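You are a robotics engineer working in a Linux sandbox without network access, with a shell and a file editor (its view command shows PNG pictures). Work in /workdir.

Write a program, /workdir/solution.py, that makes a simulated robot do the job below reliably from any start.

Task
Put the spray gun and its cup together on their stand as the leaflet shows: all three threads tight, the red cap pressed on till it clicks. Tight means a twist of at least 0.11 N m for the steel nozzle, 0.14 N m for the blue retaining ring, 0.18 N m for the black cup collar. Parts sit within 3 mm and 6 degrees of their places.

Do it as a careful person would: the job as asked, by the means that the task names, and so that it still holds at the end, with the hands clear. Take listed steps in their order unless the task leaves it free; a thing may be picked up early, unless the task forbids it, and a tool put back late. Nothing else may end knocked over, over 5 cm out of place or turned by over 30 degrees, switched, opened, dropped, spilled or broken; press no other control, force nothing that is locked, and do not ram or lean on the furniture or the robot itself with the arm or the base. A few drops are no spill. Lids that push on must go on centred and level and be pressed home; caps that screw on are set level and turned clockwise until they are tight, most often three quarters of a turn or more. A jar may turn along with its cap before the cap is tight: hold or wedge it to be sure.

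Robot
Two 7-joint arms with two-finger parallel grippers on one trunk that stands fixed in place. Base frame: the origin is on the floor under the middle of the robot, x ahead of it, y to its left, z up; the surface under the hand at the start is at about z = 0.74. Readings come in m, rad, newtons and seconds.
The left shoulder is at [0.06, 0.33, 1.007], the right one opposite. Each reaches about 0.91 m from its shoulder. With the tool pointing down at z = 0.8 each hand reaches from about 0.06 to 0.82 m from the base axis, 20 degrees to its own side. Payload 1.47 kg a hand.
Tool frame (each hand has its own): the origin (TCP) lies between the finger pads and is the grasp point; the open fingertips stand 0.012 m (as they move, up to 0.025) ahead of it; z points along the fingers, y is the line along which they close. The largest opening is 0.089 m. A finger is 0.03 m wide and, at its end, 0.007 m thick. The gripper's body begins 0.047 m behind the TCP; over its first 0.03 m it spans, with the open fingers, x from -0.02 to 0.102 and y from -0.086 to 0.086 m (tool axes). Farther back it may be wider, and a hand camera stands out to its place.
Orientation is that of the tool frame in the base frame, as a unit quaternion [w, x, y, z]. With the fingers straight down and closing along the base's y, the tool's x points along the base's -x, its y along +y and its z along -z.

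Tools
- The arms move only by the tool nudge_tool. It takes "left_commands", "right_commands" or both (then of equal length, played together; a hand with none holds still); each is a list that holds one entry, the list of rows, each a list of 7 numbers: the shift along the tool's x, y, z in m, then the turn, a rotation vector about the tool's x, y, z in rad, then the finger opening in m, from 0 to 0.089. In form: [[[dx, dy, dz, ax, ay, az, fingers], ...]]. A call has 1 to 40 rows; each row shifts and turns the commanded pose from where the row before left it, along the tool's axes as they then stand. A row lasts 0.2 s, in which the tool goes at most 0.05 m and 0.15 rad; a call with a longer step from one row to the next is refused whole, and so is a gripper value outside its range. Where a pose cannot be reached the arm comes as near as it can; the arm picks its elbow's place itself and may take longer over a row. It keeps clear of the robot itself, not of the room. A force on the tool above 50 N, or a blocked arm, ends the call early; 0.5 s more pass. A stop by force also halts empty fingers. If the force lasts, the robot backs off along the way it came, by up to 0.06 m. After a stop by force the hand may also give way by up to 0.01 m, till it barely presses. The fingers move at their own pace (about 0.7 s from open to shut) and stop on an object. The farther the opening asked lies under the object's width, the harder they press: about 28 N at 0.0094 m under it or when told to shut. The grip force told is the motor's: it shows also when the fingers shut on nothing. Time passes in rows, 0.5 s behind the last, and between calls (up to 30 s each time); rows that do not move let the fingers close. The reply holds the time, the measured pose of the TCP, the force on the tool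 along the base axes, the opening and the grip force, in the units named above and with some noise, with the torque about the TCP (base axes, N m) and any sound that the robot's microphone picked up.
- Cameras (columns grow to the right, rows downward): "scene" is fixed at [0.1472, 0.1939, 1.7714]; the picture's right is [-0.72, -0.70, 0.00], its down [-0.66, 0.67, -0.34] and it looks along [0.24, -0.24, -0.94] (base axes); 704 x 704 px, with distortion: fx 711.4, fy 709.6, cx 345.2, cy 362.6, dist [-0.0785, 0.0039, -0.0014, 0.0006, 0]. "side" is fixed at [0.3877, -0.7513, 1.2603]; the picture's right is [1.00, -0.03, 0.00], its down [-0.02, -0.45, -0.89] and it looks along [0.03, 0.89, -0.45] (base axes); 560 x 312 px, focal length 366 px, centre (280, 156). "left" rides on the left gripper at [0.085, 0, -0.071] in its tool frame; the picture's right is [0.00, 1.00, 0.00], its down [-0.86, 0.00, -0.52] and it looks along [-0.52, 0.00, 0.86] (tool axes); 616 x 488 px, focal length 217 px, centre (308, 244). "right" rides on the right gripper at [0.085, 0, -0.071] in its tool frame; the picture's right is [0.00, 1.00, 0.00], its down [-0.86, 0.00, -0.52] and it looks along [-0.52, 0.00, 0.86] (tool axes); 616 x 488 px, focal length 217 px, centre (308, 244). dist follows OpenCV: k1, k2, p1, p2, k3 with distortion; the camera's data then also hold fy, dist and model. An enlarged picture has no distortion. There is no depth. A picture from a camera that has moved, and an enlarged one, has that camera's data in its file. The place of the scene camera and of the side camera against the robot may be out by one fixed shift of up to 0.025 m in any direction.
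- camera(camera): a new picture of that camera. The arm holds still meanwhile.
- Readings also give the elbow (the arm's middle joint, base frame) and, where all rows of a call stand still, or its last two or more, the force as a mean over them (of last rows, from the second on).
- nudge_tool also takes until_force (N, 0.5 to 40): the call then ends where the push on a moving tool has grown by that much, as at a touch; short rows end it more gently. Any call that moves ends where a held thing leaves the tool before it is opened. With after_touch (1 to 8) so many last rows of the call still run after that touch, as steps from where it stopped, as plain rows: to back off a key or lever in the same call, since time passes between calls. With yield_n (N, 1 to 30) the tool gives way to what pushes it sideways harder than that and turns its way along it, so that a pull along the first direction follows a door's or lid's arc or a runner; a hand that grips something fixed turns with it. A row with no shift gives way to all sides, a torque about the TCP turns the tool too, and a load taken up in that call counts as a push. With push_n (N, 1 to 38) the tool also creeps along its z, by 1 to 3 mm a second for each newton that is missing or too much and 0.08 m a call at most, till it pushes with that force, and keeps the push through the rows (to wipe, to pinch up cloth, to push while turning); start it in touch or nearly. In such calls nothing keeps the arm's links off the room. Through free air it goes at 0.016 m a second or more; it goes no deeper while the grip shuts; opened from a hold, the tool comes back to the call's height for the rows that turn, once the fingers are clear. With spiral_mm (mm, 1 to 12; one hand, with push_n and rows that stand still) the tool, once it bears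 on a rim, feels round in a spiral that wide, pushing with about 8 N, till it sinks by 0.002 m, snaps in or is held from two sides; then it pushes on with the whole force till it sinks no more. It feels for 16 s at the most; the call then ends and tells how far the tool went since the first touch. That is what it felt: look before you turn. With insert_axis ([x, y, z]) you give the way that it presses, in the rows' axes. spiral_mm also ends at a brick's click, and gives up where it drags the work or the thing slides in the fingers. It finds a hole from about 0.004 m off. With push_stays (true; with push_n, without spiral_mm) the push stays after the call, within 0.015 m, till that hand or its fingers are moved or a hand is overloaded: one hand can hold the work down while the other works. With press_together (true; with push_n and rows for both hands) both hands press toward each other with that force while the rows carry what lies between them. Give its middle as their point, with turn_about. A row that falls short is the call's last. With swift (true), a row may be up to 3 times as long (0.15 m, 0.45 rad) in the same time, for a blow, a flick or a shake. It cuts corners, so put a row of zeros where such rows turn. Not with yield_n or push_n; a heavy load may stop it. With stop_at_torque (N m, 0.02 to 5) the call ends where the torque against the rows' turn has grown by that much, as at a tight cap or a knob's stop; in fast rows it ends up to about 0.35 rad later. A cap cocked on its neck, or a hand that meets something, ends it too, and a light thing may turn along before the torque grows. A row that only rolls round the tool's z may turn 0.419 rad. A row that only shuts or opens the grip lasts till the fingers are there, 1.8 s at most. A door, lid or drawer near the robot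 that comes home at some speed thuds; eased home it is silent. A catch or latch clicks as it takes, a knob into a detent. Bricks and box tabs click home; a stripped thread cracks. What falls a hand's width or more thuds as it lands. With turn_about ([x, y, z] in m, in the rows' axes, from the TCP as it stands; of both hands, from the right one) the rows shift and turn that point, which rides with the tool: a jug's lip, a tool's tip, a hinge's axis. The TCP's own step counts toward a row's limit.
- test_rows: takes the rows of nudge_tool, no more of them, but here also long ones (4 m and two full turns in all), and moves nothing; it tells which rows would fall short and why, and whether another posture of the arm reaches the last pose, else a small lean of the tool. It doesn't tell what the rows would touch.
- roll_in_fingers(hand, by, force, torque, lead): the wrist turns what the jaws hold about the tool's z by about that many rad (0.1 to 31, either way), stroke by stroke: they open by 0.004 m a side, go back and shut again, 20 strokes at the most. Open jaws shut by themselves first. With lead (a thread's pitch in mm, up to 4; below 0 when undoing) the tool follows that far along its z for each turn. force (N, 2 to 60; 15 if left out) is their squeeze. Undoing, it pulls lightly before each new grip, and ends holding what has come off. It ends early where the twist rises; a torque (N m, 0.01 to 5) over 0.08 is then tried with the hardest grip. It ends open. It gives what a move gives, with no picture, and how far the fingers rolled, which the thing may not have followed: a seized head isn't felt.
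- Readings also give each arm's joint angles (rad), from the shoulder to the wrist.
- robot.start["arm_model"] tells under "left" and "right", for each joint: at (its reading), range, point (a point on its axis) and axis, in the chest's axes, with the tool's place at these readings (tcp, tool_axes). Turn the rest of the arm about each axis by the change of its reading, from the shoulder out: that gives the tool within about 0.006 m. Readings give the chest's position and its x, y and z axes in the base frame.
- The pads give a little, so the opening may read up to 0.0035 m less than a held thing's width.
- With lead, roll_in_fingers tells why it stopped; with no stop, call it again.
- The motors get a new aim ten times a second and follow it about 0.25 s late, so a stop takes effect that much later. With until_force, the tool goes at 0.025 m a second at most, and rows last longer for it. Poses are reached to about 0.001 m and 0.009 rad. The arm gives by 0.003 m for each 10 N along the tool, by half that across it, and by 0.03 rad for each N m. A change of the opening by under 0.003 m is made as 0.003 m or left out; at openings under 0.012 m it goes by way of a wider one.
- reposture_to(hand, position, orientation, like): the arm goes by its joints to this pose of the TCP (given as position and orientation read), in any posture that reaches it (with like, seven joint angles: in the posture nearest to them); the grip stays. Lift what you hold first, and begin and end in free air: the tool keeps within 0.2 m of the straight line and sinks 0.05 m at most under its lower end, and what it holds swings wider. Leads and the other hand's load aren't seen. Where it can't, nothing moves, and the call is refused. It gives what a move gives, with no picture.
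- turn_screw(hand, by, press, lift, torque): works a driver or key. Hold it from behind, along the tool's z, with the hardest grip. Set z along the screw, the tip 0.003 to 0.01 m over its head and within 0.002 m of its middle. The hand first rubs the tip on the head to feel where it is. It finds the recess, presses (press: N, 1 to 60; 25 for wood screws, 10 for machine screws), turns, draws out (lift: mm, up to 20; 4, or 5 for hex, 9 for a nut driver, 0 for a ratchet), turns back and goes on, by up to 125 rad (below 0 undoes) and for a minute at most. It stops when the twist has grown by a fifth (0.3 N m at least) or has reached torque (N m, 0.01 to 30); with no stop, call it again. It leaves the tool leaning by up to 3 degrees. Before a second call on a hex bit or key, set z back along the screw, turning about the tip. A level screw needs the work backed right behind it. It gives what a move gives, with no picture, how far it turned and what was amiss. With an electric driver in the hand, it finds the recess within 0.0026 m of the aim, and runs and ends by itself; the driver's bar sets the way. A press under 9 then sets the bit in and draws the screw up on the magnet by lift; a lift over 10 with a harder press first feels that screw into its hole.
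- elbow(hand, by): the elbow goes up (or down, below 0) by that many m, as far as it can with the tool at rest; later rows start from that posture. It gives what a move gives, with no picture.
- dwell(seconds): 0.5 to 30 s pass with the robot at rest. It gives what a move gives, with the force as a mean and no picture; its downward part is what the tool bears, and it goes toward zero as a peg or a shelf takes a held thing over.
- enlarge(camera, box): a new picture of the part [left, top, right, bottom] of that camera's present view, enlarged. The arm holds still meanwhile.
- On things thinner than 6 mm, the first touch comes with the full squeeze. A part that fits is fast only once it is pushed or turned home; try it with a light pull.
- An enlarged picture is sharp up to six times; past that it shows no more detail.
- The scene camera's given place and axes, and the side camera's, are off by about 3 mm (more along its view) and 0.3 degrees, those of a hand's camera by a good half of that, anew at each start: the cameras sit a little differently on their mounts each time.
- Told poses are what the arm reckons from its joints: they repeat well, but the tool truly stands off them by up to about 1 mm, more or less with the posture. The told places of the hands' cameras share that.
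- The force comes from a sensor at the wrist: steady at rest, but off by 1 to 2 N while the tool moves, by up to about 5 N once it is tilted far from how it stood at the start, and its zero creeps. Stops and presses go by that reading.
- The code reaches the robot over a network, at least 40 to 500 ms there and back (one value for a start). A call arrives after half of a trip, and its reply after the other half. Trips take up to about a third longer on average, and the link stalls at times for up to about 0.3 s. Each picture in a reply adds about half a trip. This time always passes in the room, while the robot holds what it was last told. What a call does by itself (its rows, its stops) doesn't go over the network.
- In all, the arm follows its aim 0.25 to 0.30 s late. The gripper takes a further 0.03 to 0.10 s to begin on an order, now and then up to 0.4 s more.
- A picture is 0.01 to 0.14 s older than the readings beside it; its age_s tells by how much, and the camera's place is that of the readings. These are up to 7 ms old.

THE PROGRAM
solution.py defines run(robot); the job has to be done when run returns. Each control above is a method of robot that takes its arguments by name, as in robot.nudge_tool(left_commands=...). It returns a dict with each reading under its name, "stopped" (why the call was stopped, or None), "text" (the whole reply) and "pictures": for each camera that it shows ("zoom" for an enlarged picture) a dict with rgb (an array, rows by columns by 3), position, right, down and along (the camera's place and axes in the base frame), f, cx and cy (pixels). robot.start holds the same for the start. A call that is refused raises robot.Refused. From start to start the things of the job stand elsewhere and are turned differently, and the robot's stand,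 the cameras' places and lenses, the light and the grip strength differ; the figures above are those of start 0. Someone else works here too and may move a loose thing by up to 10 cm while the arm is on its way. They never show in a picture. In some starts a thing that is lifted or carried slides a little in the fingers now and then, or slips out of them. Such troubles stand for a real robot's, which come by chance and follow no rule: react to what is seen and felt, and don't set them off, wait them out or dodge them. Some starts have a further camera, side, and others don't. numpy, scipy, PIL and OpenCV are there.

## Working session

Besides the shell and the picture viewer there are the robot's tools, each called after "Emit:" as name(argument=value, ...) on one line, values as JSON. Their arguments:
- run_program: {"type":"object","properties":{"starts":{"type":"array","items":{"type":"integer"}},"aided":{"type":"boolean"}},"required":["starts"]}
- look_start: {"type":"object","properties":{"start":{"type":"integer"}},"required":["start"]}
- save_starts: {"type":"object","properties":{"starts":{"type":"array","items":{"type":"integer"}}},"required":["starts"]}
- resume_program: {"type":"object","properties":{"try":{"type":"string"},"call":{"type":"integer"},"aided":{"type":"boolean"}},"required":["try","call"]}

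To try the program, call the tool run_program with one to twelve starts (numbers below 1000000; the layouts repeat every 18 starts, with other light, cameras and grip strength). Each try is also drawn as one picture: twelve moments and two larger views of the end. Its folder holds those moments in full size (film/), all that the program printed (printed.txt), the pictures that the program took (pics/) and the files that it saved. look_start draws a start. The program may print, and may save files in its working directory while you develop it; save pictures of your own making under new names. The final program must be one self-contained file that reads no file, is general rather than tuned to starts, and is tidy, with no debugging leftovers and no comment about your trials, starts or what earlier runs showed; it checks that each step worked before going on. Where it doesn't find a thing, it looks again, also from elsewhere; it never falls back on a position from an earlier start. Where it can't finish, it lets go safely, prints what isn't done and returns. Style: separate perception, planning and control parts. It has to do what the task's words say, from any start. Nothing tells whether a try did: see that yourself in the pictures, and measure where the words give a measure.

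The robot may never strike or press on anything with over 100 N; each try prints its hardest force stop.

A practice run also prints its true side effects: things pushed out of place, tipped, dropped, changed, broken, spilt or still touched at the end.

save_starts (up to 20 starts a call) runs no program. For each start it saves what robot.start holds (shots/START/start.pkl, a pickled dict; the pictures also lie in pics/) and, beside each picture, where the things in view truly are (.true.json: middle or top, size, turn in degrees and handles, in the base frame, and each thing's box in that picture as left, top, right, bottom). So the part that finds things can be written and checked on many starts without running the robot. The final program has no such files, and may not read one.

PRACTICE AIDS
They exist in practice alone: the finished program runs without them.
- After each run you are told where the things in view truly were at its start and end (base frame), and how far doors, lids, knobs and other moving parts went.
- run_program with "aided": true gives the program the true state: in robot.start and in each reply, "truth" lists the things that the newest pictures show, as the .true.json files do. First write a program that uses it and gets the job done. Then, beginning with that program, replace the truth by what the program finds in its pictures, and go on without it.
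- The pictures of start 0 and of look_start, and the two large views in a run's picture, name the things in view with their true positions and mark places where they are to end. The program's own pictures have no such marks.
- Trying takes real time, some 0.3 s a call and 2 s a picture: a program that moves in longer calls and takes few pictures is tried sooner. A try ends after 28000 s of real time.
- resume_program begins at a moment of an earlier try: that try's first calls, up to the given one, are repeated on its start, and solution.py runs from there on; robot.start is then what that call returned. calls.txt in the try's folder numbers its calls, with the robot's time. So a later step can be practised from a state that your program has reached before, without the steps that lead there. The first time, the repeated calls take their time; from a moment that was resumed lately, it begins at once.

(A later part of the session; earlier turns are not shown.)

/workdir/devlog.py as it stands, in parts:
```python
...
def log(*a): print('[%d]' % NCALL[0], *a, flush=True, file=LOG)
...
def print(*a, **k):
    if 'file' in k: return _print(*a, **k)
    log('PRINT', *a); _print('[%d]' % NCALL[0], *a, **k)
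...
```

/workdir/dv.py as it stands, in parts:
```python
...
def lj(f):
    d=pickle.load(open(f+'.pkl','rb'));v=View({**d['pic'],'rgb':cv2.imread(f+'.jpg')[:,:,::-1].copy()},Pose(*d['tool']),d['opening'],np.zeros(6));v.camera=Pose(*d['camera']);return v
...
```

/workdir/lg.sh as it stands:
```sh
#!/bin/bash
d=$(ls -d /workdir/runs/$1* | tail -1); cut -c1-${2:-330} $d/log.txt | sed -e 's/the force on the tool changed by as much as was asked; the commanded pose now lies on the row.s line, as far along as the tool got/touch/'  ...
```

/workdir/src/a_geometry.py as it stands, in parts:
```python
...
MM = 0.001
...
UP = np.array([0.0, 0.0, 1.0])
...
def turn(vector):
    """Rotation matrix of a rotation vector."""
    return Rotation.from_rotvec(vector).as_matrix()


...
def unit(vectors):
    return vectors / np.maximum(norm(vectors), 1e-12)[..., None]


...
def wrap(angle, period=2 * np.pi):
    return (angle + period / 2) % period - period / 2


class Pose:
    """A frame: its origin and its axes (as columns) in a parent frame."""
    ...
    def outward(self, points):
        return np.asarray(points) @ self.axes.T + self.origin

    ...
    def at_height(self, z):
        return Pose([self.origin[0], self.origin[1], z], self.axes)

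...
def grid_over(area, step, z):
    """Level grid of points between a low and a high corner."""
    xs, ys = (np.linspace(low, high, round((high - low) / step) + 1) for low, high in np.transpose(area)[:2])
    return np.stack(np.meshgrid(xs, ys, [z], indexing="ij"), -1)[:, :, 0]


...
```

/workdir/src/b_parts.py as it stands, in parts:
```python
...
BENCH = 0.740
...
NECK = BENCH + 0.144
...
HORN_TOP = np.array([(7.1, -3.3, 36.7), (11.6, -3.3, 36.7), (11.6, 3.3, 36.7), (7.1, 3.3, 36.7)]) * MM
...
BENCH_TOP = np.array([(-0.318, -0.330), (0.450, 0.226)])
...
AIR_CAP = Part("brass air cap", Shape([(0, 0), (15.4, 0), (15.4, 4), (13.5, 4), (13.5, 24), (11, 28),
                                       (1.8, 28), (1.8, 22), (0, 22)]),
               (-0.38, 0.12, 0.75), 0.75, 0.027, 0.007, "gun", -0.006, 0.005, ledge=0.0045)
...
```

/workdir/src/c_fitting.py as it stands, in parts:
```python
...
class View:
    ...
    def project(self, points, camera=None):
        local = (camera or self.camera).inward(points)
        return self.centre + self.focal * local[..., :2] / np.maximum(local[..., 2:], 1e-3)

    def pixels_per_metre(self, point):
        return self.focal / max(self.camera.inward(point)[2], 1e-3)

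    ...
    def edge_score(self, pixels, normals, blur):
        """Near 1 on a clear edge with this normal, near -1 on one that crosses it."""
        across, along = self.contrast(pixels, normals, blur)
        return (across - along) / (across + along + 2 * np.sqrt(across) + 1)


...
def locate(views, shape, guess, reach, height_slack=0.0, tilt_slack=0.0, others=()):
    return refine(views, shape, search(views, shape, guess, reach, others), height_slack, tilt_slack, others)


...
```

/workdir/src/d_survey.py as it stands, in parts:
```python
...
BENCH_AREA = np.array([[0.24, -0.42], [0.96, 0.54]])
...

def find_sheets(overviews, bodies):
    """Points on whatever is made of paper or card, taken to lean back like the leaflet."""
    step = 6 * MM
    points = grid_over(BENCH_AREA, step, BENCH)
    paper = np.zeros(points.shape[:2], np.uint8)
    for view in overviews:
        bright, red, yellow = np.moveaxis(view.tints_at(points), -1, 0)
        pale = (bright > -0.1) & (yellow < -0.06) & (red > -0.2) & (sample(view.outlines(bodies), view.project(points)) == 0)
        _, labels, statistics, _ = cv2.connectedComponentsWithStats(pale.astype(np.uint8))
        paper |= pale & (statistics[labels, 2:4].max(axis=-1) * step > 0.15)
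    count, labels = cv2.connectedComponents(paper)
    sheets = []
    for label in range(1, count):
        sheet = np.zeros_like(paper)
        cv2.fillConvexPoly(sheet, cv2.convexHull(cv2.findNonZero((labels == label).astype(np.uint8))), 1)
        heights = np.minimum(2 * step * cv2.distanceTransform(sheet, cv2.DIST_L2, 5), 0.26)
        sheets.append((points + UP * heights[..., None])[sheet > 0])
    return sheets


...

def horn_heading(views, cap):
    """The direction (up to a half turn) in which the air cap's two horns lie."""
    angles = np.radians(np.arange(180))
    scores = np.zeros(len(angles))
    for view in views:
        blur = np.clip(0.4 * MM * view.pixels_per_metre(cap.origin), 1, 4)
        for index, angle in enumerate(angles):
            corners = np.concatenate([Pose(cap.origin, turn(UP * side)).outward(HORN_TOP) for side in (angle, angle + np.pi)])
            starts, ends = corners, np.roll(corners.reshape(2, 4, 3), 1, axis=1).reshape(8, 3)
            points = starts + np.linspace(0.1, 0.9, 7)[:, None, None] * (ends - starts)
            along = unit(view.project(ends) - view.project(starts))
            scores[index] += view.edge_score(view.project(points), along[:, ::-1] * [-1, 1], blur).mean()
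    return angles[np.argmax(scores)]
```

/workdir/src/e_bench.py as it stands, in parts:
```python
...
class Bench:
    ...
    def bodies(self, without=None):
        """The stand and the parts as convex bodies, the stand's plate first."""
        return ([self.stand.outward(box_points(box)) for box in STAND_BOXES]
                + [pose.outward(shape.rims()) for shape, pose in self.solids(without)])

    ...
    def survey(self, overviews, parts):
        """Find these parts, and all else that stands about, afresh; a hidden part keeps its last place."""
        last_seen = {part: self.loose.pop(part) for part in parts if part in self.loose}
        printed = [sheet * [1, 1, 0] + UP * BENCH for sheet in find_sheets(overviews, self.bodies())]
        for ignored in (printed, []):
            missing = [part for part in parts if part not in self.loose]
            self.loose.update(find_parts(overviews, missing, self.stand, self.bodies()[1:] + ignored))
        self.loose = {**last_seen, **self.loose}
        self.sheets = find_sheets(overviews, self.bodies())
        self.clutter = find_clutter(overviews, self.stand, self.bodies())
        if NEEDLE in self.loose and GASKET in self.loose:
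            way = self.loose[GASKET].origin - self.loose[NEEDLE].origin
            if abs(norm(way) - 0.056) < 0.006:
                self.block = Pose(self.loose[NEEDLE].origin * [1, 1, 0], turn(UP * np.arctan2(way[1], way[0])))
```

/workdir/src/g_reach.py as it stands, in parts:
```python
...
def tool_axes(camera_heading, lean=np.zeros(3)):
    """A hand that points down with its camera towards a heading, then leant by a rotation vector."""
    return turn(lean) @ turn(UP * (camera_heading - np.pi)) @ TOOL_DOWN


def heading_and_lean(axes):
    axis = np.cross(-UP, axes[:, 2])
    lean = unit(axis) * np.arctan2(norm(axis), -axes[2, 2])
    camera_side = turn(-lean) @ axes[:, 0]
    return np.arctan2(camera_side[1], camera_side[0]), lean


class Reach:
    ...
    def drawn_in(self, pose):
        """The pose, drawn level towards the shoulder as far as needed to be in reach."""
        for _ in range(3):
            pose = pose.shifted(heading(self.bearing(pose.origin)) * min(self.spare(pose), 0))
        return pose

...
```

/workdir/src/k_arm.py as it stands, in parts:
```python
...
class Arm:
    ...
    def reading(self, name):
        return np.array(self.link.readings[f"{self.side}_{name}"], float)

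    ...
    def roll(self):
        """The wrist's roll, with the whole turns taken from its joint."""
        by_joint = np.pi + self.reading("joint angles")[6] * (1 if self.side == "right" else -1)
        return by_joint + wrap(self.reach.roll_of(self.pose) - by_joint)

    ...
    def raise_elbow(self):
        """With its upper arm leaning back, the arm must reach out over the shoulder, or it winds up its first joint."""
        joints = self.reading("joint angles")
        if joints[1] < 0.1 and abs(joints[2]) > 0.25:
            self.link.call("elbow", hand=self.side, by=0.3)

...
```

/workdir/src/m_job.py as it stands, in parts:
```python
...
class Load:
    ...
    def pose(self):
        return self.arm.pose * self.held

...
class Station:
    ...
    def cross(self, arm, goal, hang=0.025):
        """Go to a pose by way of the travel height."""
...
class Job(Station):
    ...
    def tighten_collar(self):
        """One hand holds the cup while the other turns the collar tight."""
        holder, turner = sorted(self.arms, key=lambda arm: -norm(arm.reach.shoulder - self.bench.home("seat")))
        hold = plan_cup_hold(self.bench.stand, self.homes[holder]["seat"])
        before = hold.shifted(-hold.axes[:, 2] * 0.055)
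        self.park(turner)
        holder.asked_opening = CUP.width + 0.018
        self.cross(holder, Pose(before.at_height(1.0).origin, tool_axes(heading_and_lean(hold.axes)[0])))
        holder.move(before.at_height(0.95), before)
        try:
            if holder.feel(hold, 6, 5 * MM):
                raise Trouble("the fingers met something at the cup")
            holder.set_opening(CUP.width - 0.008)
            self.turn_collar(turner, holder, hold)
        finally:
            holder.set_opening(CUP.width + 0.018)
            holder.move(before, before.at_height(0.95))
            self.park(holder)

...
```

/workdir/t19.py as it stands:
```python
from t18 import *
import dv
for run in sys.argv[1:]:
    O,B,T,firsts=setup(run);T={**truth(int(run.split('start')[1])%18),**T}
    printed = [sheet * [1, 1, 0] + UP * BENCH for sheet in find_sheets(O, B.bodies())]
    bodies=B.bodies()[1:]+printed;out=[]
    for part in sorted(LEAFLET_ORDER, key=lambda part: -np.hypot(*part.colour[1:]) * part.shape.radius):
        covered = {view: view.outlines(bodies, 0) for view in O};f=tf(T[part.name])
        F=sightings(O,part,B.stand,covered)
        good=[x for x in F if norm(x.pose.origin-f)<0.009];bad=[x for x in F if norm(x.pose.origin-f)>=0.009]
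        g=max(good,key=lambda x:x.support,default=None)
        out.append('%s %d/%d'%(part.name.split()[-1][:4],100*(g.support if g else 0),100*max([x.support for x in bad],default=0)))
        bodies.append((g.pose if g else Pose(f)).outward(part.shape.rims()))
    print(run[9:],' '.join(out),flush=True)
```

View /workdir/pics/ov.png

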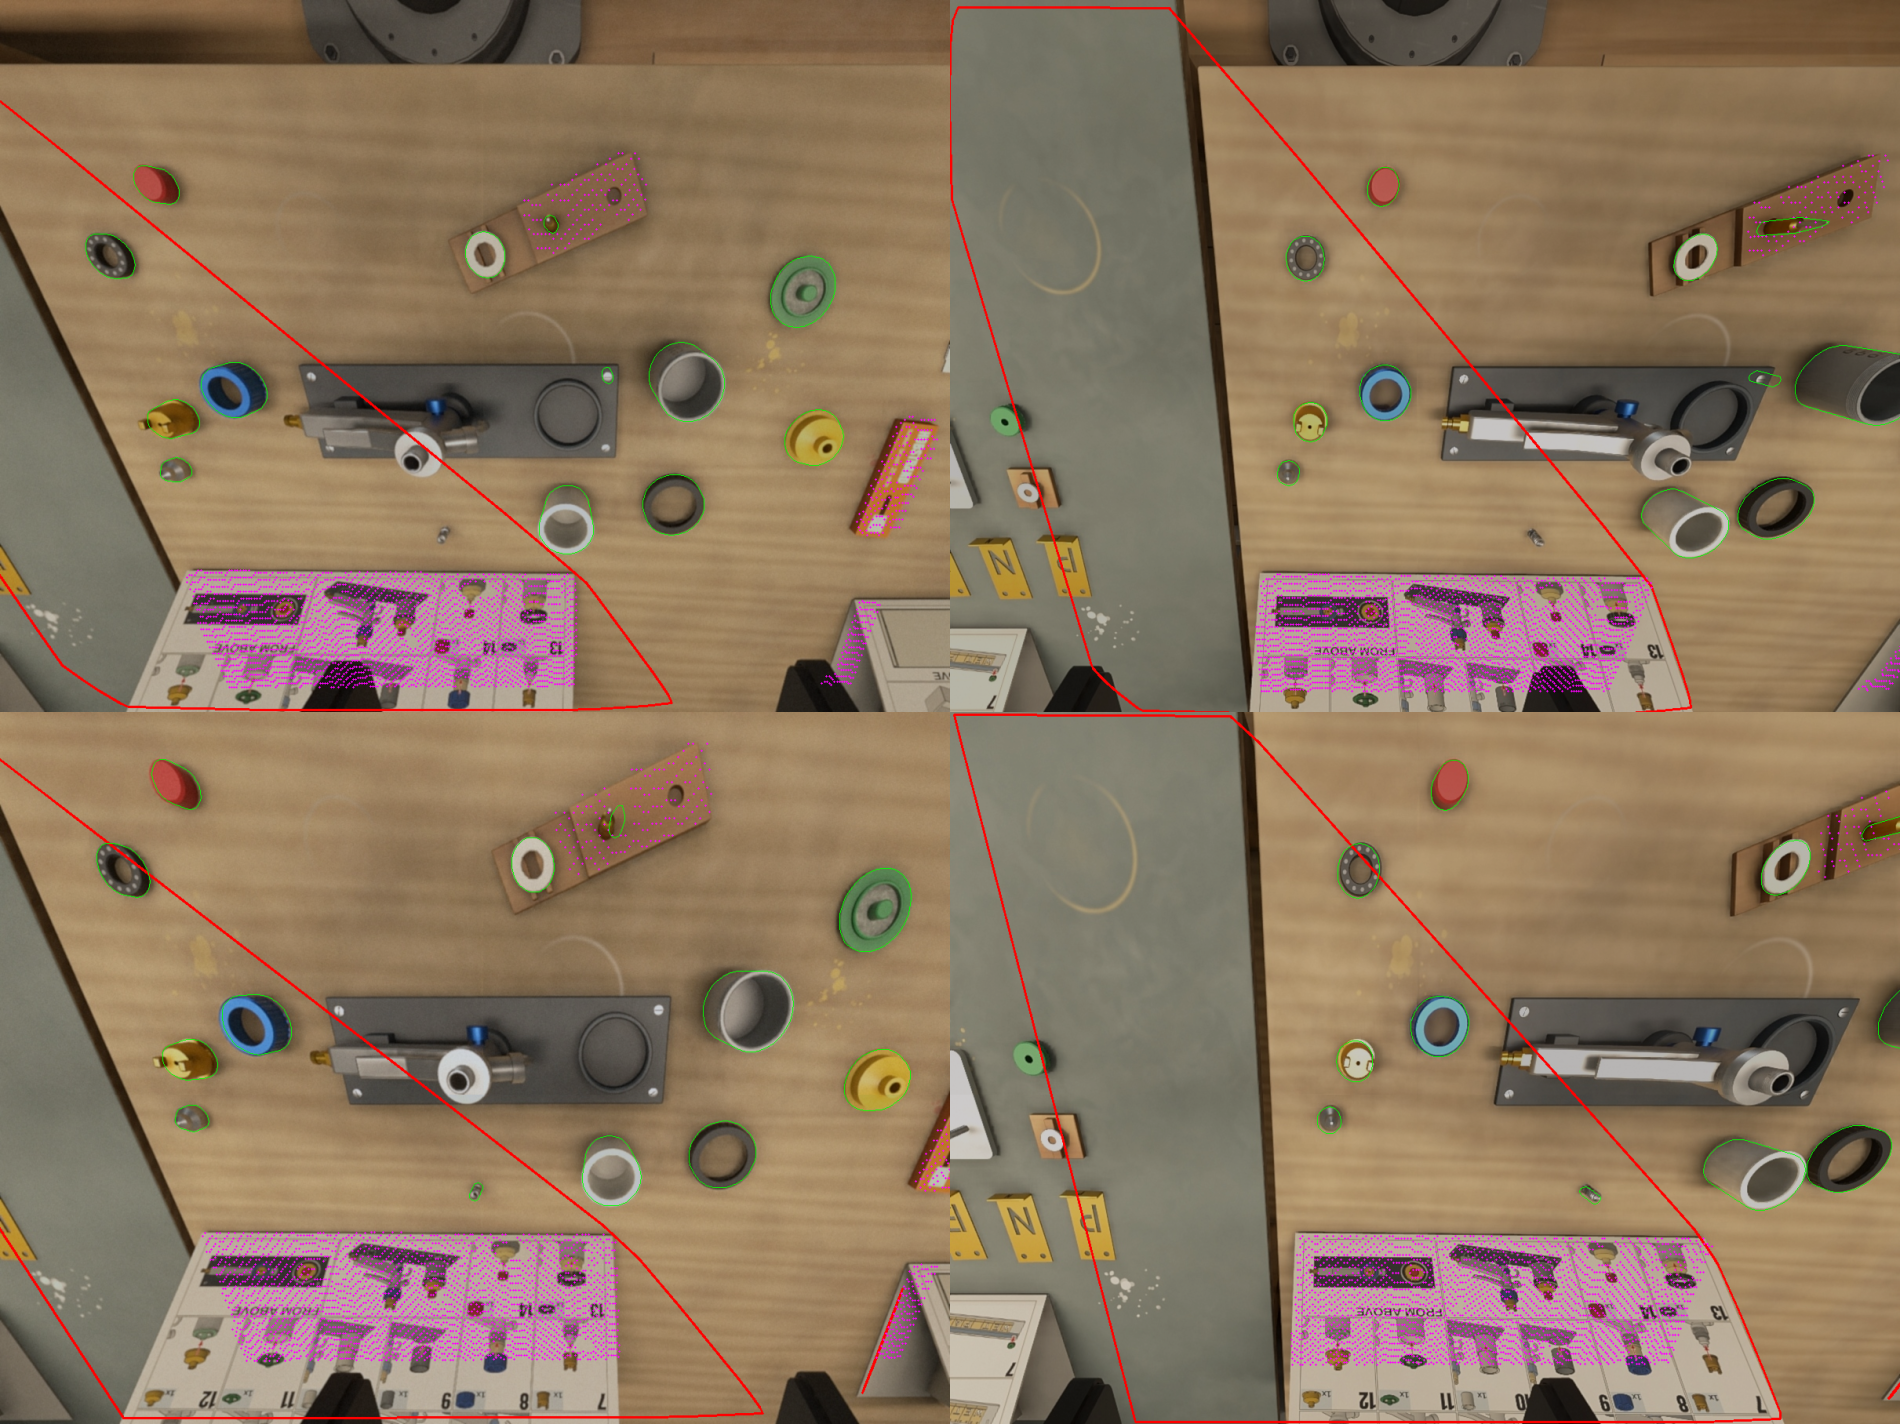

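```bash
cd /workdir && python3 - <<'EOF'
p='/workdir/src/d_survey.py';s=open(p).read()
s=s.replace("def find_sheets(overviews, bodies):","def find_sheets(overviews, stand, bodies):")
s=s.replace("""    points = grid_over(BENCH_AREA, step, BENCH)
    paper =""","""    points = stand.outward(grid_over(BENCH_TOP + [[0, -0.10], [0.05, 0]], step, BENCH))
    paper =""")
open(p,'w').write(s)
p='/workdir/src/e_bench.py';s=open(p).read()
s=s.replace("find_sheets(overviews, self.bodies())","find_sheets(overviews, self.stand, self.bodies())");open(p,'w').write(s)
EOF
sed -i 's/find_sheets(O, B.bodies())/find_sheets(O, B.stand, B.bodies())/' t19.py
(python3 t18.py 027_start{109,112,113,115,117,118} > a.txt 2>&1 &  python3 t18.py 027_start{120,121,122,123,124,125} > b.txt 2>&1; wait); cat a.txt b.txt
echo; ./lg.sh 027_start123 250 | sed -n '/state tighten/,$p' | head -8; sed -n '303,311p' runs/027_start123/trace.txt | cut -c1-220
echo; ./lg.sh 027_start112 250 | sed -n '/state cup_collar/,/state spout/p'; sed -n '362,367p' runs/027_start112/trace.txt | cut -c1-220
```

```text
027_start109 L 1 survey 8 [] 1 True
   spri r l0 a0 c9 | need l l0 a0 c4 | gask l l0 a0 c6 | ring r l0 a0 c22 | nozz r l0 a0 c67 | cap r l0 a0 c22 | ring r l14 a0 c20 | cup l l0 a0 c33 | line l l0 a0 c16 | stra l l0 a0 c43 | lid l l0 a0 c53 | coll l l0 a0 c22 | cap r l0 a0 c32 4
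027_start112 L 4 survey 7 [] 1 True
   spri r l0 a0 c21 | need l l0 a0 c4 | gask l l0 a0 c6 | ring r l0 a0 c23 | nozz r l0 a0 c4 | cap r l0 a0 c68 | ring r l0 a0 c23 | cup l l0 a0 c42 | line l l0 a0 c72 | stra l l0 a0 c10 | lid l l0 a0 c20 | coll l l0 a0 c23 | cap r l0 a0 c75 2
027_start113 L 5 survey 7 [] 2 True
   spri l l0 a0 c26 | need l l0 a0 c4 | gask r l0 a0 c6 | ring r l0 a0 c39 | nozz r l0 a0 c31 | cap r l0 a0 c24 | ring r l0 a0 c32 | cup l l0 a0 c37 | line l l0 a0 c53 | stra l l0 a0 c73 | lid l l0 a0 c56 | coll l l0 a0 c42 | cap r l0 a0 c19 1
027_start115 L 7 survey 7 [] 2 True
   spri r l0 a0 c20 | need l l0 a0 c4 | gask r l0 a0 c5 | ring l l0 a0 c20 | nozz r l21 a0 c11 | cap r l0 a0 c25 | ring r l0 a0 c78 | cup l l0 a0 c25 | line l l0 a0 c31 | stra l l0 a0 c30 | lid r l0 a0 c57 | coll r l0 a0 c24 | cap r l0 a0 c68 5
027_start117 L 9 survey 8 [] 1 True
   spri r l0 a0 c48 | need r l0 a0 c4 | gask r l0 a0 c6 | ring r l0 a0 c21 | nozz r l0 a0 c33 | cap r l0 a0 c23 | ring r l0 a0 c43 | cup l l0 a0 c35 | line l l0 a0 c45 | stra l l0 a0 c60 | lid l l0 a0 c31 | coll r l0 a0 c18 | cap r l0 a-5 c3 4
027_start118 L 10 survey 7 [] 1 True
   spri l l0 a0 c17 | need r l0 a0 c4 | gask r l0 a0 c5 | ring r l0 a-5 c11 | nozz r l7 a0 c21 | cap r l0 a0 c51 | ring r l0 a0 c24 | cup l l0 a0 c33 | line r l0 a0 c26 | stra l l0 a0 c65 | lid l l0 a0 c55 | coll r l0 a0 c14 | cap r l0 a-5 c12 4
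027_start120 L 12 survey 7 [] 1 True
   spri r l0 a0 c23 | need l l0 a0 c4 | gask r l0 a0 c5 | ring r l0 a0 c46 | nozz r l0 a0 c21 | cap r l0 a0 c44 | ring r l0 a0 c37 | cup l l0 a0 c40 | line l l0 a0 c55 | stra l l0 a0 c53 | lid l l0 a0 c24 | coll l l0 a0 c12 | cap r l0 a0 c21 2
027_start121 L 13 survey 8 [] 1 True
   spri r l0 a0 c47 | need r l0 a0 c4 | gask r l0 a0 c6 | ring r l0 a0 c20 | nozz l l0 a0 c19 | cap r l0 a-5 c4 | ring r l0 a0 c23 | cup l l0 a0 c24 | line r l0 a0 c33 | stra l l0 a0 c45 | lid l l0 a0 c43 | coll l l0 a0 c40 | cap r l0 a0 c98 3
027_start122 L 14 survey 8 [] 1 True
   spri l l0 a0 c19 | need l l0 a0 c4 | gask l l0 a0 c6 | ring r l0 a0 c27 | nozz r l0 a0 c21 | cap r l0 a0 c21 | ring r l0 a0 c10 | cup l l0 a0 c37 | line l l0 a0 c30 | stra l l0 a0 c65 | lid l l0 a0 c26 | coll l l0 a0 c33 | cap l l0 a0 c99 2
027_start123 L 15 survey 7 [] 1 True
   spri l l0 a0 c20 | need l l0 a0 c4 | gask l l0 a0 c5 | ring l l0 a0 c20 | nozz l l0 a0 c18 | cap r l0 a0 c31 | ring r l0 a0 c69 | cup l l0 a0 c49 | line l l0 a0 c56 | stra l l0 a0 c46 | lid l l0 a0 c20 | coll l l0 a0 c27 | cap l l0 a0 c31 2
027_start124 L 16 survey 7 [] 1 True
   spri r l0 a5 c11 | need l l0 a0 c4 | gask l l0 a0 c5 | ring r l0 a0 c21 | nozz r l0 a0 c29 | cap r l0 a0 c62 | ring r l0 a0 c20 | cup l l0 a0 c38 | line l l0 a0 c35 | stra l l0 a0 c95 | lid l l0 a0 c51 | coll l l7 a0 c18 | cap r l0 a0 c9 3
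027_start125 L 17 survey 7 [] 2 True
   spri r l0 a0 c15 | need l l0 a0 c4 | gask l l0 a0 c6 | ring l l0 a0 c22 | nozz r l0 a0 c31 | cap r l0 a0 c18 | ring r l0 a0 c11 | cup r l0 a0 c30 | line l l0 a0 c64 | stra l l0 a0 c99 | lid l l0 a0 c18 | coll l l0 a0 c20 | cap r l0 a0 c65 2

[304] state tighten
[308]     right | right hand out of reach, approached as far as the arm can: row 17 (row 17: the arm is stretched; short by 0.021 m and 0.035 rad) | F [0.3, 0.5, -0.1]
[309]     right | right hand out of reach, approached as far as the arm can: row 1 (row 1: the arm is stretched; short by 0.02 m and 0.035 rad) | F [0.4, 0.7, -0.2]
[310]     right | right hand out of reach, approached as far as the arm can: row 1 (row 1: the arm is stretched; short by 0.02 m and 0.035 rad) | F [0.2, 0.7, -0.2]
[310] PRINT Trying again: the right arm fell short by 0.020 m.
[310] state tighten
[311]     right | right hand out of reach, approached as far as the arm can: row 1 (row 1: the arm is stretched; short by 0.02 m and 0.035 rad) | F [0.5, 0.8, -0.4]
[312]     right | right hand out of reach, approached as far as the arm can: row 1 (row 1: the arm is stretched; short by 0.018 m and 0.035 rad) | F [0.3, 0.8, 0.0]
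303 717.3 nudge_tool left [569.0, 209.8, 856.2] w 0.0705 0.1 F [-0.8, 0.3, 0.2] T [-0.02, -0.1, 0.02] J [0.37, 0.309, -0.147, 1.984, 0.059, 0.852, 0.778]
304 717.3 enlarge left [569.0, 209.8, 856.2] w 0.0705 0.1 F [-0.8, 0.3, 0.2] T [-0.02, -0.1, 0.02] J [0.37, 0.309, -0.147, 1.984, 0.059, 0.852, 0.778]
305 719.6 nudge_tool left [569.0, 210.5, 956.8] w 0.0705 0.0 F [-1.1, 0.5, 0.2] T [-0.06, -0.15, 0.03] J [0.37, 0.187, -0.15, 1.843, 0.031, 1.114, 0.796]
306 722.4 nudge_tool left [329.8, 420.6, 1079.7] w 0.0705 0.0 F [-0.8, 0.5, 0.2] T [-0.05, -0.1, 0.02] J [0.106, -0.698, -0.286, 2.288, -0.185, 1.532, 1.037]
307 723.5 elbow right [329.2, -418.9, 1079.7] w 0.0525 0.1 F [0.4, 0.7, -0.2] T [-0.1, 0.06, -0.01] J [0.122, -0.705, -0.291, 2.29, -0.19, 1.536, 1.358]
308 727.8 nudge_tool right [494.4, 190.5, 1002.6] w 0.0684 0.1 F [0.3, 0.5, -0.1] T [-0.08, 0.03, -0.02] J [0.813, 0.974, 0.243, 0.478, -0.202, 1.698, 0.965]
309 728.6 nudge_tool right [494.1, 191.3, 1002.4] w 0.0684 0.0 F [0.4, 0.7, -0.2] T [-0.1, 0.05, -0.01] J [0.824, 0.993, 0.225, 0.44, -0.192, 1.714, 0.96]
310 729.5 nudge_tool right [493.9, 191.2, 1001.1] w 0.0684 0.2 F [0.2, 0.7, -0.2] T [-0.08, 0.02, -0.01] J [0.822, 0.99, 0.227, 0.45, -0.192, 1.709, 0.953]
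311 730.3 nudge_tool right [494.1, 192.3, 1000.8] w 0.0684 0.0 F [0.5, 0.8, -0.4] T [-0.11, 0.07, -0.01] J [0.826, 1.004, 0.227, 0.428, -0.194, 1.717, 0.951]

[327] state cup_collar
[327] plan black cup collar [631.4, 198.3, 740.0] left roll 0.4 lean 0 aside 0 room 30 t 700.8
[330]   measure black cup collar v330 ([630.7, 197.9, 740.0], 'shift', [-0.7, -0.3, 0.0], 0.67) true ([1.3, -0.9, 0.0], 0)
[332]   measure black cup collar v332 ([631.8, 196.9, 740.0], 'shift', [1.1, -1.0, 0.0], 0.51) true ([0.2, 0.1, 0.0], 0)
[341]   in hand black cup collar v341 w 0.0589 slide -0.2 match 0.78 true ([-0.3, 0.1, 0.8], 0)
[347]   in hand black cup collar v347 w 0.0589 slide 0.0 match 0.45 true ([0.5, 0.2, 0.4], 1)
[347]   lowered [0.1, 0.1, 62.4] F [ 0.4 -0.4  0.8]
[362]   fitted black cup collar v362 rise 1.5 support 0.53 true ([-0.0, 0.6, 0.3], 0, 48.0)
[362] state tighten
[366]     right | stops so far: 1 stopped in row 15 (left hand): the arm was blocked (arm near the other arm); the commanded pose is now the measured one | F [1.2, -0.8, -1.4]
[366] PRINT Trying again: the right arm was stopped: stopped in row 15 (left hand): the arm was blocked (arm near the other arm); the commanded pose is now the measured one.
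[366] state tighten
[387]   stroke [(0.0, 0.08), (0.0, 0.05), (0.0, 0.06), (0.03, 0.08), (0.03, 0.05), (0.02, 0.06), (0.01, 0.11), (0.01, 0.11), (0.0, 0.06), (-0.01, 0.08), (0.0, 0.08), (0.01, 0.08), (0.01, 0.05)] F [-0.4 -0.7 -0.6] [0.7 0.4 0.8] [ 1.41  0.85 -0.41  1.7
[400]   stroke [(-0.03, 0.05), (0.01, 0.05), (-0.01, 0.08), (-0.04, 0.08), (0.0, 0.06), (0.03, 0.06), (0.03, 0.07), (0.02, 0.03), (0.0, 0.08), (0.02, 0.12), (0.0, 0.09), (0.03, 0.09), (0.0, 0.08)] F [ 0.4 -1.4 -0.4] [0.2 0.7 0.7] [ 1.41  0.85 -0.41  
[413]   stroke [(-0.01, 0.09), (-0.02, 0.09), (0.01, 0.07), (0.02, 0.03), (0.01, 0.04), (0.03, 0.07), (0.03, 0.09), (0.01, 0.09), (0.01, 0.07), (0.01, 0.07), (0.0, 0.04), (-0.01, 0.06), (0.0, 0.05)] F [ 0.1 -1.3 -0.3] [0.5 1.  0.6] [ 1.41  0.85 -0.41
[426]   stroke [(-0.02, 0.06), (-0.02, 0.06), (-0.05, 0.07), (0.01, 0.06), (-0.01, 0.08), (0.03, 0.04), (0.0, 0.05), (0.02, 0.05), (0.01, 0.05), (0.01, 0.04), (0.01, 0.02), (0.08, -0.05), (0.12, -0.08)] F [-0.3 -2.  -0.4] [0.6 1.1 0.6] [ 1.41  0.86 -
[432]   stroke [(-0.02, 0.05), (-0.03, 0.03), (0.02, 0.0), (0.21, -0.18), (0.28, -0.24), (0.35, -0.32)] F [-0.2 -2.  -1. ] [0.9 1.5 0.6] [ 1.41  0.86 -0.4   1.74 -1.57  0.8   2.54]
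[440] state spout_cap
362 787.6 enlarge left [519.1, 160.8, 857.6] w 0.07 0.1 F [0.5, -0.1, -0.1] T [0.0, 0.09, 0.0] J [1.595, 0.941, -1.494, 2.04, 1.014, 1.243, 0.105]
363 789.8 nudge_tool left [519.2, 160.0, 957.2] w 0.07 0.1 F [0.6, 0.3, 0.1] T [-0.05, 0.1, 0.0] J [1.644, 0.857, -1.679, 1.913, 0.859, 1.428, 0.175]
364 792.6 nudge_tool left [329.4, 419.5, 1080.9] w 0.07 0.1 F [0.3, 0.4, -0.3] T [-0.05, 0.05, 0.01] J [1.719, 0.948, -2.508, 2.251, 0.508, 1.71, 0.171]
365 796.6 nudge_tool right [450.7, 160.4, 1000.7] w 0.0684 0.0 F [0.6, -0.8, 0.1] T [0.09, 0.1, -0.01] J [1.511, 0.831, -1.138, 1.133, 0.737, 1.578, 0.541]
366 801.2 nudge_tool right [452.4, 157.8, 867.4] w 0.0684 0.1 F [1.2, -0.8, -1.4] T [0.05, 0.02, 0.12] J [1.562, 0.611, -0.454, 1.911, -1.485, 0.86, 2.416]
367 802.8 nudge_tool right [452.4, 159.0, 960.8] w 0.0684 0.0 F [0.9, -0.1, 0.6] T [0.02, 0.16, 0.07] J [1.569, 0.412, -0.452, 1.927, -1.436, 0.913, 2.218]
```

```bash
cd /workdir && python3 - <<'EOF'
import glob,re,ast
for f in sorted(glob.glob('runs/027*/trace.txt')):
    mx={};first={}
    for l in open(f):
        w=l.split();J=ast.literal_eval(l.split(' J ')[1]);s=w[3]
        if abs(J[2])>abs(mx.get(s,(0,0))[0]): mx[s]=(J[2],w[0])
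        if abs(J[2])>0.9: first.setdefault(s,w[0])
    print(f[9:18],mx,first,'elbow calls',open(f).read().count(' elbow '))
EOF
awk '$4=="left" && $1>=296 && $1<=346 && $3!="enlarge"' runs/027_start112/trace.txt | sed -e 's/ w .* J / J /' | cut -c1-130 | tail -32
```

```text
start109/ {'right': (-0.716, '41'), 'left': (1.566, '171')} {'left': '162'} elbow calls 14
start112/ {'right': (-2.676, '308'), 'left': (-2.595, '436')} {'left': '273', 'right': '286'} elbow calls 14
start113/ {'right': (-1.929, '92'), 'left': (2.587, '188')} {'right': '86', 'left': '146'} elbow calls 13
start115/ {'right': (-0.522, '13'), 'left': (1.55, '53')} {'left': '53'} elbow calls 8
start117/ {'right': (-1.107, '44'), 'left': (-0.826, '23')} {'right': '42'} elbow calls 7
start118/ {'right': (-0.579, '340'), 'left': (-0.625, '24')} {} elbow calls 7
start120/ {'right': (-0.777, '81'), 'left': (-1.573, '67')} {'left': '67'} elbow calls 10
start121/ {'right': (-2.543, '111'), 'left': (-2.588, '28')} {'left': '22', 'right': '44'} elbow calls 21
start122/ {'right': (-0.476, '42'), 'left': (2.581, '91')} {'left': '48'} elbow calls 12
start123/ {'left': (0.578, '1'), 'right': (-0.398, '38')} {} elbow calls 9
start124/ {'left': (-2.557, '28'), 'right': (-0.925, '223')} {'left': '22', 'right': '223'} elbow calls 12
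start125/ {'right': (0.663, '384'), 'left': (-2.744, '119')} {'left': '22'} elbow calls 11
309 678.0 nudge_tool left [335.2, 40.8, 961.4] J [2.285, 1.215, -2.004, 2.199, 1.03, 1.682, 1.908]
311 680.2 nudge_tool left [336.2, 42.1, 815.4] J [2.288, 1.316, -1.66, 2.374, 1.328, 1.45, 1.852]
313 683.6 nudge_tool left [336.5, 40.5, 769.9] J [2.265, 1.351, -1.536, 2.379, 1.44, 1.389, 1.836]
314 684.6 nudge_tool left [336.0, 41.5, 768.7] J [2.267, 1.349, -1.532, 2.382, 1.443, 1.388, 1.834]
315 686.0 nudge_tool left [336.0, 41.5, 768.8] J [2.272, 1.349, -1.534, 2.389, 1.45, 1.382, 1.829]
317 688.7 nudge_tool left [336.3, 40.7, 960.5] J [2.288, 1.194, -1.993, 2.196, 1.016, 1.665, 1.916]
318 691.5 nudge_tool left [518.9, 160.4, 868.2] J [1.599, 1.15, -1.627, 2.018, 1.171, 1.44, 1.929]
320 692.7 nudge_tool left [518.6, 160.0, 863.7] J [1.606, 1.155, -1.62, 2.026, 1.18, 1.426, 1.927]
321 693.7 nudge_tool left [519.0, 160.7, 862.5] J [1.599, 1.148, -1.614, 2.028, 1.185, 1.428, 1.92]
322 694.7 nudge_tool left [519.0, 160.6, 862.6] J [1.604, 1.155, -1.616, 2.028, 1.182, 1.424, 1.925]
323 697.8 nudge_tool left [519.3, 161.1, 844.4] J [1.588, 1.162, -1.574, 2.035, 1.206, 1.398, 1.916]
325 699.4 nudge_tool left [519.4, 161.1, 844.4] J [1.588, 1.162, -1.574, 2.035, 1.206, 1.398, 1.916]
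326 700.8 nudge_tool left [519.2, 161.0, 891.0] J [1.604, 1.107, -1.66, 1.997, 1.117, 1.461, 1.944]
328 702.6 nudge_tool left [519.0, 160.8, 956.5] J [1.602, 1.047, -1.772, 1.901, 1.019, 1.574, 1.981]
329 704.2 nudge_tool left [631.8, 198.6, 955.7] J [1.124, 1.072, -1.573, 1.459, 1.073, 1.628, 2.168]
331 706.6 nudge_tool left [630.9, 198.3, 792.9] J [1.155, 1.264, -1.381, 1.642, 1.269, 1.367, 2.089]
333 708.1 nudge_tool left [632.1, 196.3, 792.4] J [1.152, 1.265, -1.379, 1.635, 1.271, 1.367, 2.094]
334 710.3 nudge_tool left [631.4, 197.1, 763.9] J [1.134, 1.292, -1.328, 1.634, 1.295, 1.328, 2.086]
335 711.4 nudge_tool left [631.6, 197.3, 764.0] J [1.143, 1.288, -1.328, 1.648, 1.306, 1.316, 2.079]
336 712.4 nudge_tool left [631.7, 197.2, 764.0] J [1.141, 1.293, -1.33, 1.641, 1.297, 1.319, 2.086]
337 714.5 nudge_tool left [631.7, 197.2, 763.9] J [1.141, 1.293, -1.33, 1.639, 1.299, 1.319, 2.086]
339 717.1 nudge_tool left [632.1, 196.5, 955.9] J [1.126, 1.07, -1.569, 1.456, 1.073, 1.628, 2.171]
340 719.4 nudge_tool left [518.6, 161.2, 885.7] J [1.609, 1.096, -1.641, 2.002, 1.103, 1.431, 1.852]
342 720.5 nudge_tool left [519.2, 160.1, 879.5] J [1.609, 1.098, -1.628, 2.011, 1.121, 1.417, 1.854]
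343 721.5 nudge_tool left [518.9, 161.2, 879.7] J [1.606, 1.115, -1.635, 2.007, 1.124, 1.433, 1.852]
344 722.5 nudge_tool left [518.6, 159.7, 880.5] J [1.609, 1.114, -1.637, 2.005, 1.121, 1.433, 1.847]
345 723.6 nudge_tool left [518.9, 161.1, 879.4] J [1.609, 1.11, -1.635, 2.012, 1.129, 1.428, 1.847]
346 729.6 nudge_tool left [519.0, 160.5, 834.3] J [1.588, 1.143, -1.538, 2.04, 1.19, 1.351, 1.826]
```

```bash
cd /workdir && awk '$4=="left" && $1<=100 && $3!="enlarge"' runs/027_start121/trace.txt | sed -e 's/ w .* J / J /' | cut -c1-130 | head -24; echo;  awk '$4=="left" && $1>=270 && $1<=296 && $3!="enlarge"' runs/027_start112/trace.txt | sed -e 's/ w .* J / J /' | cut -c1-130; python3 - <<'EOF'
import pickle
s=pickle.load(open('shots/0/start.pkl','rb'))
for h in('left','right'): print(h,s['arm_model'][h]['range'],s['arm_model'][h]['axis'][:2],s['arm_model'][h]['point'][:4])
EOF
```

```text
3 4.3 elbow left [369.9, 128.6, 1145.2] J [0.922, -0.346, -0.265, 1.862, -0.091, 1.616, -2.473]
4 6.2 nudge_tool left [489.6, 220.1, 1149.3] J [0.803, -0.091, -0.513, 1.602, -0.047, 1.62, -2.852]
15 16.7 elbow left [490.3, 219.8, 1149.7] J [0.803, -0.089, -0.513, 1.6, -0.045, 1.62, -2.852]
16 19.2 nudge_tool left [570.4, 56.0, 957.6] J [0.848, 0.407, -0.436, 1.574, 0.18, 1.199, -2.658]
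19 24.0 nudge_tool left [570.6, 57.1, 957.7] J [1.054, 0.463, -0.705, 1.571, 0.312, 1.223, -1.044]
22 28.7 nudge_tool left [570.9, 57.0, 957.7] J [1.237, 0.576, -0.986, 1.553, 0.501, 1.283, 0.532]
25 33.4 nudge_tool left [570.6, 57.3, 957.3] J [1.377, 0.759, -1.269, 1.536, 0.728, 1.389, 2.103]
28 39.7 nudge_tool left [329.0, 419.4, 1080.7] J [1.923, 0.843, -2.588, 2.265, 0.4, 1.634, 2.065]
65 114.2 nudge_tool left [485.9, 3.5, 971.2] J [1.744, 0.742, -1.468, 1.705, 0.75, 1.403, 2.016]
67 116.6 nudge_tool left [484.8, 5.2, 846.1] J [1.695, 0.862, -1.286, 1.876, 0.92, 1.162, 1.923]
69 121.2 nudge_tool left [485.1, 3.7, 786.5] J [1.646, 0.948, -1.182, 1.897, 1.026, 1.065, 1.876]
70 122.3 nudge_tool left [485.1, 4.6, 786.0] J [1.639, 0.946, -1.178, 1.892, 1.025, 1.073, 1.874]
71 123.8 nudge_tool left [485.1, 4.5, 785.8] J [1.639, 0.946, -1.178, 1.892, 1.025, 1.073, 1.88]
73 126.8 nudge_tool left [484.8, 3.3, 971.7] J [1.749, 0.745, -1.475, 1.705, 0.756, 1.41, 2.018]
74 128.8 nudge_tool left [569.8, 5.6, 934.2] J [1.368, 0.888, -1.262, 1.428, 0.843, 1.429, 1.967]
76 130.2 nudge_tool left [570.0, 5.2, 927.2] J [1.37, 0.895, -1.255, 1.438, 0.848, 1.415, 1.963]
77 133.1 nudge_tool left [570.1, 5.3, 910.7] J [1.374, 0.908, -1.239, 1.466, 0.86, 1.381, 1.955]
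78 134.6 nudge_tool left [570.1, 5.2, 910.8] J [1.374, 0.908, -1.239, 1.466, 0.86, 1.381, 1.955]
79 136.2 nudge_tool left [569.3, 4.9, 970.5] J [1.347, 0.841, -1.265, 1.358, 0.792, 1.494, 2.0]
81 140.8 nudge_tool left [330.7, 420.9, 1079.5] J [1.888, 0.852, -2.573, 2.265, 0.421, 1.639, 1.923]

271 607.3 nudge_tool left [602.5, 82.8, 874.7] J [-0.089, 0.607, 0.654, 1.604, -0.408, 1.07, 1.623]
272 608.9 nudge_tool left [602.6, 83.0, 957.2] J [-0.08, 0.527, 0.672, 1.473, -0.337, 1.26, 1.574]
273 615.4 nudge_tool left [529.7, 260.6, 1149.2] J [1.316, 0.744, -1.89, 1.428, 0.745, 1.888, 2.747]
285 636.6 nudge_tool left [328.8, 418.5, 1080.5] J [1.698, 0.963, -2.499, 2.251, 0.518, 1.724, 2.114]
left [[-3.05433, 3.05433], [-2.02458, 2.05949], [-3.05433, 3.05433], [-0.05236, 3.15905], [-3.05433, 3.05433], [-1.65806, 3.10669], [-3.05433, 3.05433]] [[0.0, 0.0, -1.0], [0.916, 0.4011, 0.0]] [[0.06, 0.33, 0.0], [0.06, 0.33, 0.0], [0.0099, 0.4445, 0.265], [0.0479, 0.4144, 0.2852]]
right [[-3.05433, 3.05433], [-2.02458, 2.05949], [-3.05433, 3.05433], [-0.05236, 3.15905], [-3.05433, 3.05433], [-1.65806, 3.10669], [-3.05433, 3.05433]] [[0.0, 0.0, 1.0], [-0.8559, 0.5171, 0.0]] [[0.06, -0.33, 0.0], [0.06, -0.33, 0.0], [-0.0083, -0.4431, 0.2615], [0.0307, -0.4157, 0.2836]]
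```

```bash
cd /workdir && python3 - <<'EOF'
p='/workdir/src/k_arm.py';s=open(p).read()
old='''        """With its upper arm leaning back, the arm must reach out over the shoulder, or it winds up its first joint."""
        joints = self.reading("joint angles")
        if joints[1] < 0.1 and abs(joints[2]) > 0.25:
'''
new='''        """An elbow that has swung out winds up the arm's first joint, the more so if the upper arm leans back."""
        joints = self.reading("joint angles")
        if abs(joints[2]) > (0.25 if joints[1] < 0.1 else 0.55):
'''
assert old in s;s=s.replace(old,new);open(p,'w').write(s)
p='/workdir/src/m_job.py';s=open(p).read()
old='''        self.cross(holder, Pose(before.at_height(1.0).origin, tool_axes(heading_and_lean(hold.axes)[0])))
'''
new='''        upright = Pose(before.at_height(1.0).origin, tool_axes(heading_and_lean(hold.axes)[0]))
        self.cross(holder, holder.reach.drawn_in(upright))
'''
assert old in s;s=s.replace(old,new);open(p,'w').write(s)
EOF
cat > t21.py <<'EOF'
from dv import *
import re,ast
ims=[]
for f in sorted(glob.glob('runs/02[567]_*/log.txt')):
    d=f[:-7];L=open(f).read()
    M=re.findall(r'measure brass air cap (v\d+) \((\[[^]]*\])',L)
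    def ty(v): return [t for t in pickle.load(open(d+v+'.pkl','rb'))['truth'] if t['name']=='brass air cap'][0]
    out=[]
    for (a,_),(b,p) in zip(M[::2],M[1::2]):
        V=[lj(d+a),lj(d+b)];P=Pose(np.array(ast.literal_eval(p))/1000);y=ty(b)['yaw']
        out.append('pick %s'%[int(round(np.degrees(wrap(horn_heading(v,P)-np.radians(y),np.pi)))) for v in (V,V[:1],V[1:])])
    for v in re.findall(r'fitted (?:brass air cap|blue retaining ring) (v\d+)',L):
        try: t=ty(v)
        except IndexError: continue
        V=lj(d+v);P=locate([V],AIR_CAP.shape,Pose([*t['centre'][:2],NECK-.006]),2*MM).pose
        out.append('fitted true %d err %d'%(np.degrees(wrap(np.radians(t['yaw']-90),np.pi)),np.degrees(wrap(horn_heading([V],P)-np.radians(t['yaw']),np.pi))))
    print(d[5:],out)
EOF
python3 t21.py
```

```text
025_start0/ ['pick [-1, 0, 3]', 'fitted true 0 err 1', 'fitted true 2 err 0']
025_start11/ ['pick [2, 1, 3]', 'pick [-1, -1, -1]', 'pick [-2, -2, -1]', 'fitted true 0 err -4', 'fitted true 0 err -9']
025_start3/ []
025_start6/ ['pick [-1, 1, -1]', 'fitted true -2 err 0', 'fitted true -2 err 0']
026_start101/ ['pick [0, 0, 3]']
026_start102/ ['pick [-1, -1, -1]']
026_start103/ ['pick [0, 0, -3]']
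026_start104/ ['pick [0, 0, 0]']
026_start105/ ['pick [1, 1, 1]']
026_start106/ ['pick [-2, 2, -3]']
026_start107/ ['pick [-2, 3, -2]']
026_start108/ ['pick [1, 0, -2]']
027_start109/ ['pick [1, 0, 1]', 'pick [0, 0, 0]', 'fitted true 0 err 0', 'fitted true 0 err 0']
027_start112/ ['pick [0, -1, 0]', 'fitted true -10 err 3', 'fitted true -10 err 2']
027_start113/ []
027_start115/ []
027_start117/ ['pick [3, 4, 1]', 'fitted true -4 err 0', 'fitted true -4 err 0']
027_start118/ ['pick [-1, -1, 0]', 'fitted true 1 err 3', 'fitted true 1 err 4']
027_start120/ []
027_start121/ ['pick [1, 1, 2]', 'fitted true -1 err 0', 'fitted true -1 err 0']
027_start122/ []
027_start123/ ['pick [1, 1, 2]', 'fitted true 0 err -3', 'fitted true 0 err -1']
027_start124/ ['pick [0, 1, -1]', 'fitted true 0 err 1', 'fitted true 0 err 3']
027_start125/ ['pick [-2, -2, -2]', 'fitted true 2 err 1', 'fitted true 2 err 3']
```

```bash
cd /workdir && python3 - <<'EOF'
p='/workdir/src/d_survey.py';s=open(p).read()
old=s[s.index("def horn_heading"):]
new='''def horn_heading(views, cap):
    """The direction (up to a half turn) in which the air cap's two horns lie."""
    starts = np.concatenate([HORN_TOP, HORN_TOP * [-1, -1, 1]])
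    ends = np.roll(starts.reshape(2, 4, 3), 1, axis=1).reshape(8, 3)
    points = starts + np.linspace(0.1, 0.9, 7)[:, None, None] * (ends - starts)
    play = grid_over(np.array([[-1, -1], [1, 1]]) * MM, 0.2 * MM, 0).reshape(-1, 1, 1, 3)

    def score(view, pose):
        along = unit(view.project(pose.outward(ends)) - view.project(pose.outward(starts)))
        blur = np.clip(0.3 * MM * view.pixels_per_metre(cap.origin), 1, 4)
        scores = view.edge_score(view.project(pose.outward(points) + play), along[:, ::-1] * [-1, 1], blur)
        return scores.mean(axis=(1, 2)).max()

    angles = np.radians(np.arange(0, 180, 0.5))
    return max(angles, key=lambda angle: sum(score(view, Pose(cap.origin, turn(UP * angle))) for view in views))
'''
open(p,'w').write(s.replace(old,new))
EOF
time python3 t21.py | grep pick
```

```text
025_start0/ ['pick [0, 0, 0]', 'fitted true 0 err 2', 'fitted true 2 err 0']
025_start11/ ['pick [0, 0, 0]', 'pick [0, 0, -1]', 'pick [0, 0, 0]', 'fitted true 0 err 0', 'fitted true 0 err -2']
025_start6/ ['pick [2, 2, 2]', 'fitted true -2 err 0', 'fitted true -2 err -1']
026_start101/ ['pick [0, 0, 2]']
026_start102/ ['pick [0, 0, 0]']
026_start103/ ['pick [0, 0, 0]']
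026_start104/ ['pick [0, 1, 0]']
026_start105/ ['pick [1, 1, 1]']
026_start106/ ['pick [-1, -1, -1]']
026_start107/ ['pick [0, 0, 0]']
026_start108/ ['pick [0, 0, 0]']
027_start109/ ['pick [0, 0, 0]', 'pick [0, 1, 0]', 'fitted true 0 err 0', 'fitted true 0 err 0']
027_start112/ ['pick [0, 1, 0]', 'fitted true -10 err 0', 'fitted true -10 err -1']
027_start117/ ['pick [0, 0, 0]', 'fitted true -4 err 0', 'fitted true -4 err 0']
027_start118/ ['pick [0, 0, -1]', 'fitted true 1 err 0', 'fitted true 1 err 3']
027_start121/ ['pick [1, 0, 1]', 'fitted true -1 err 0', 'fitted true -1 err 0']
027_start123/ ['pick [1, 0, 2]', 'fitted true 0 err 0', 'fitted true 0 err -1']
027_start124/ ['pick [-2, -2, -2]', 'fitted true 0 err 0', 'fitted true 0 err 2']
027_start125/ ['pick [-1, -1, 0]', 'fitted true 2 err 2', 'fitted true 2 err 0']
real	0m24.316s
user	0m24.108s
sys	0m0.368s
```

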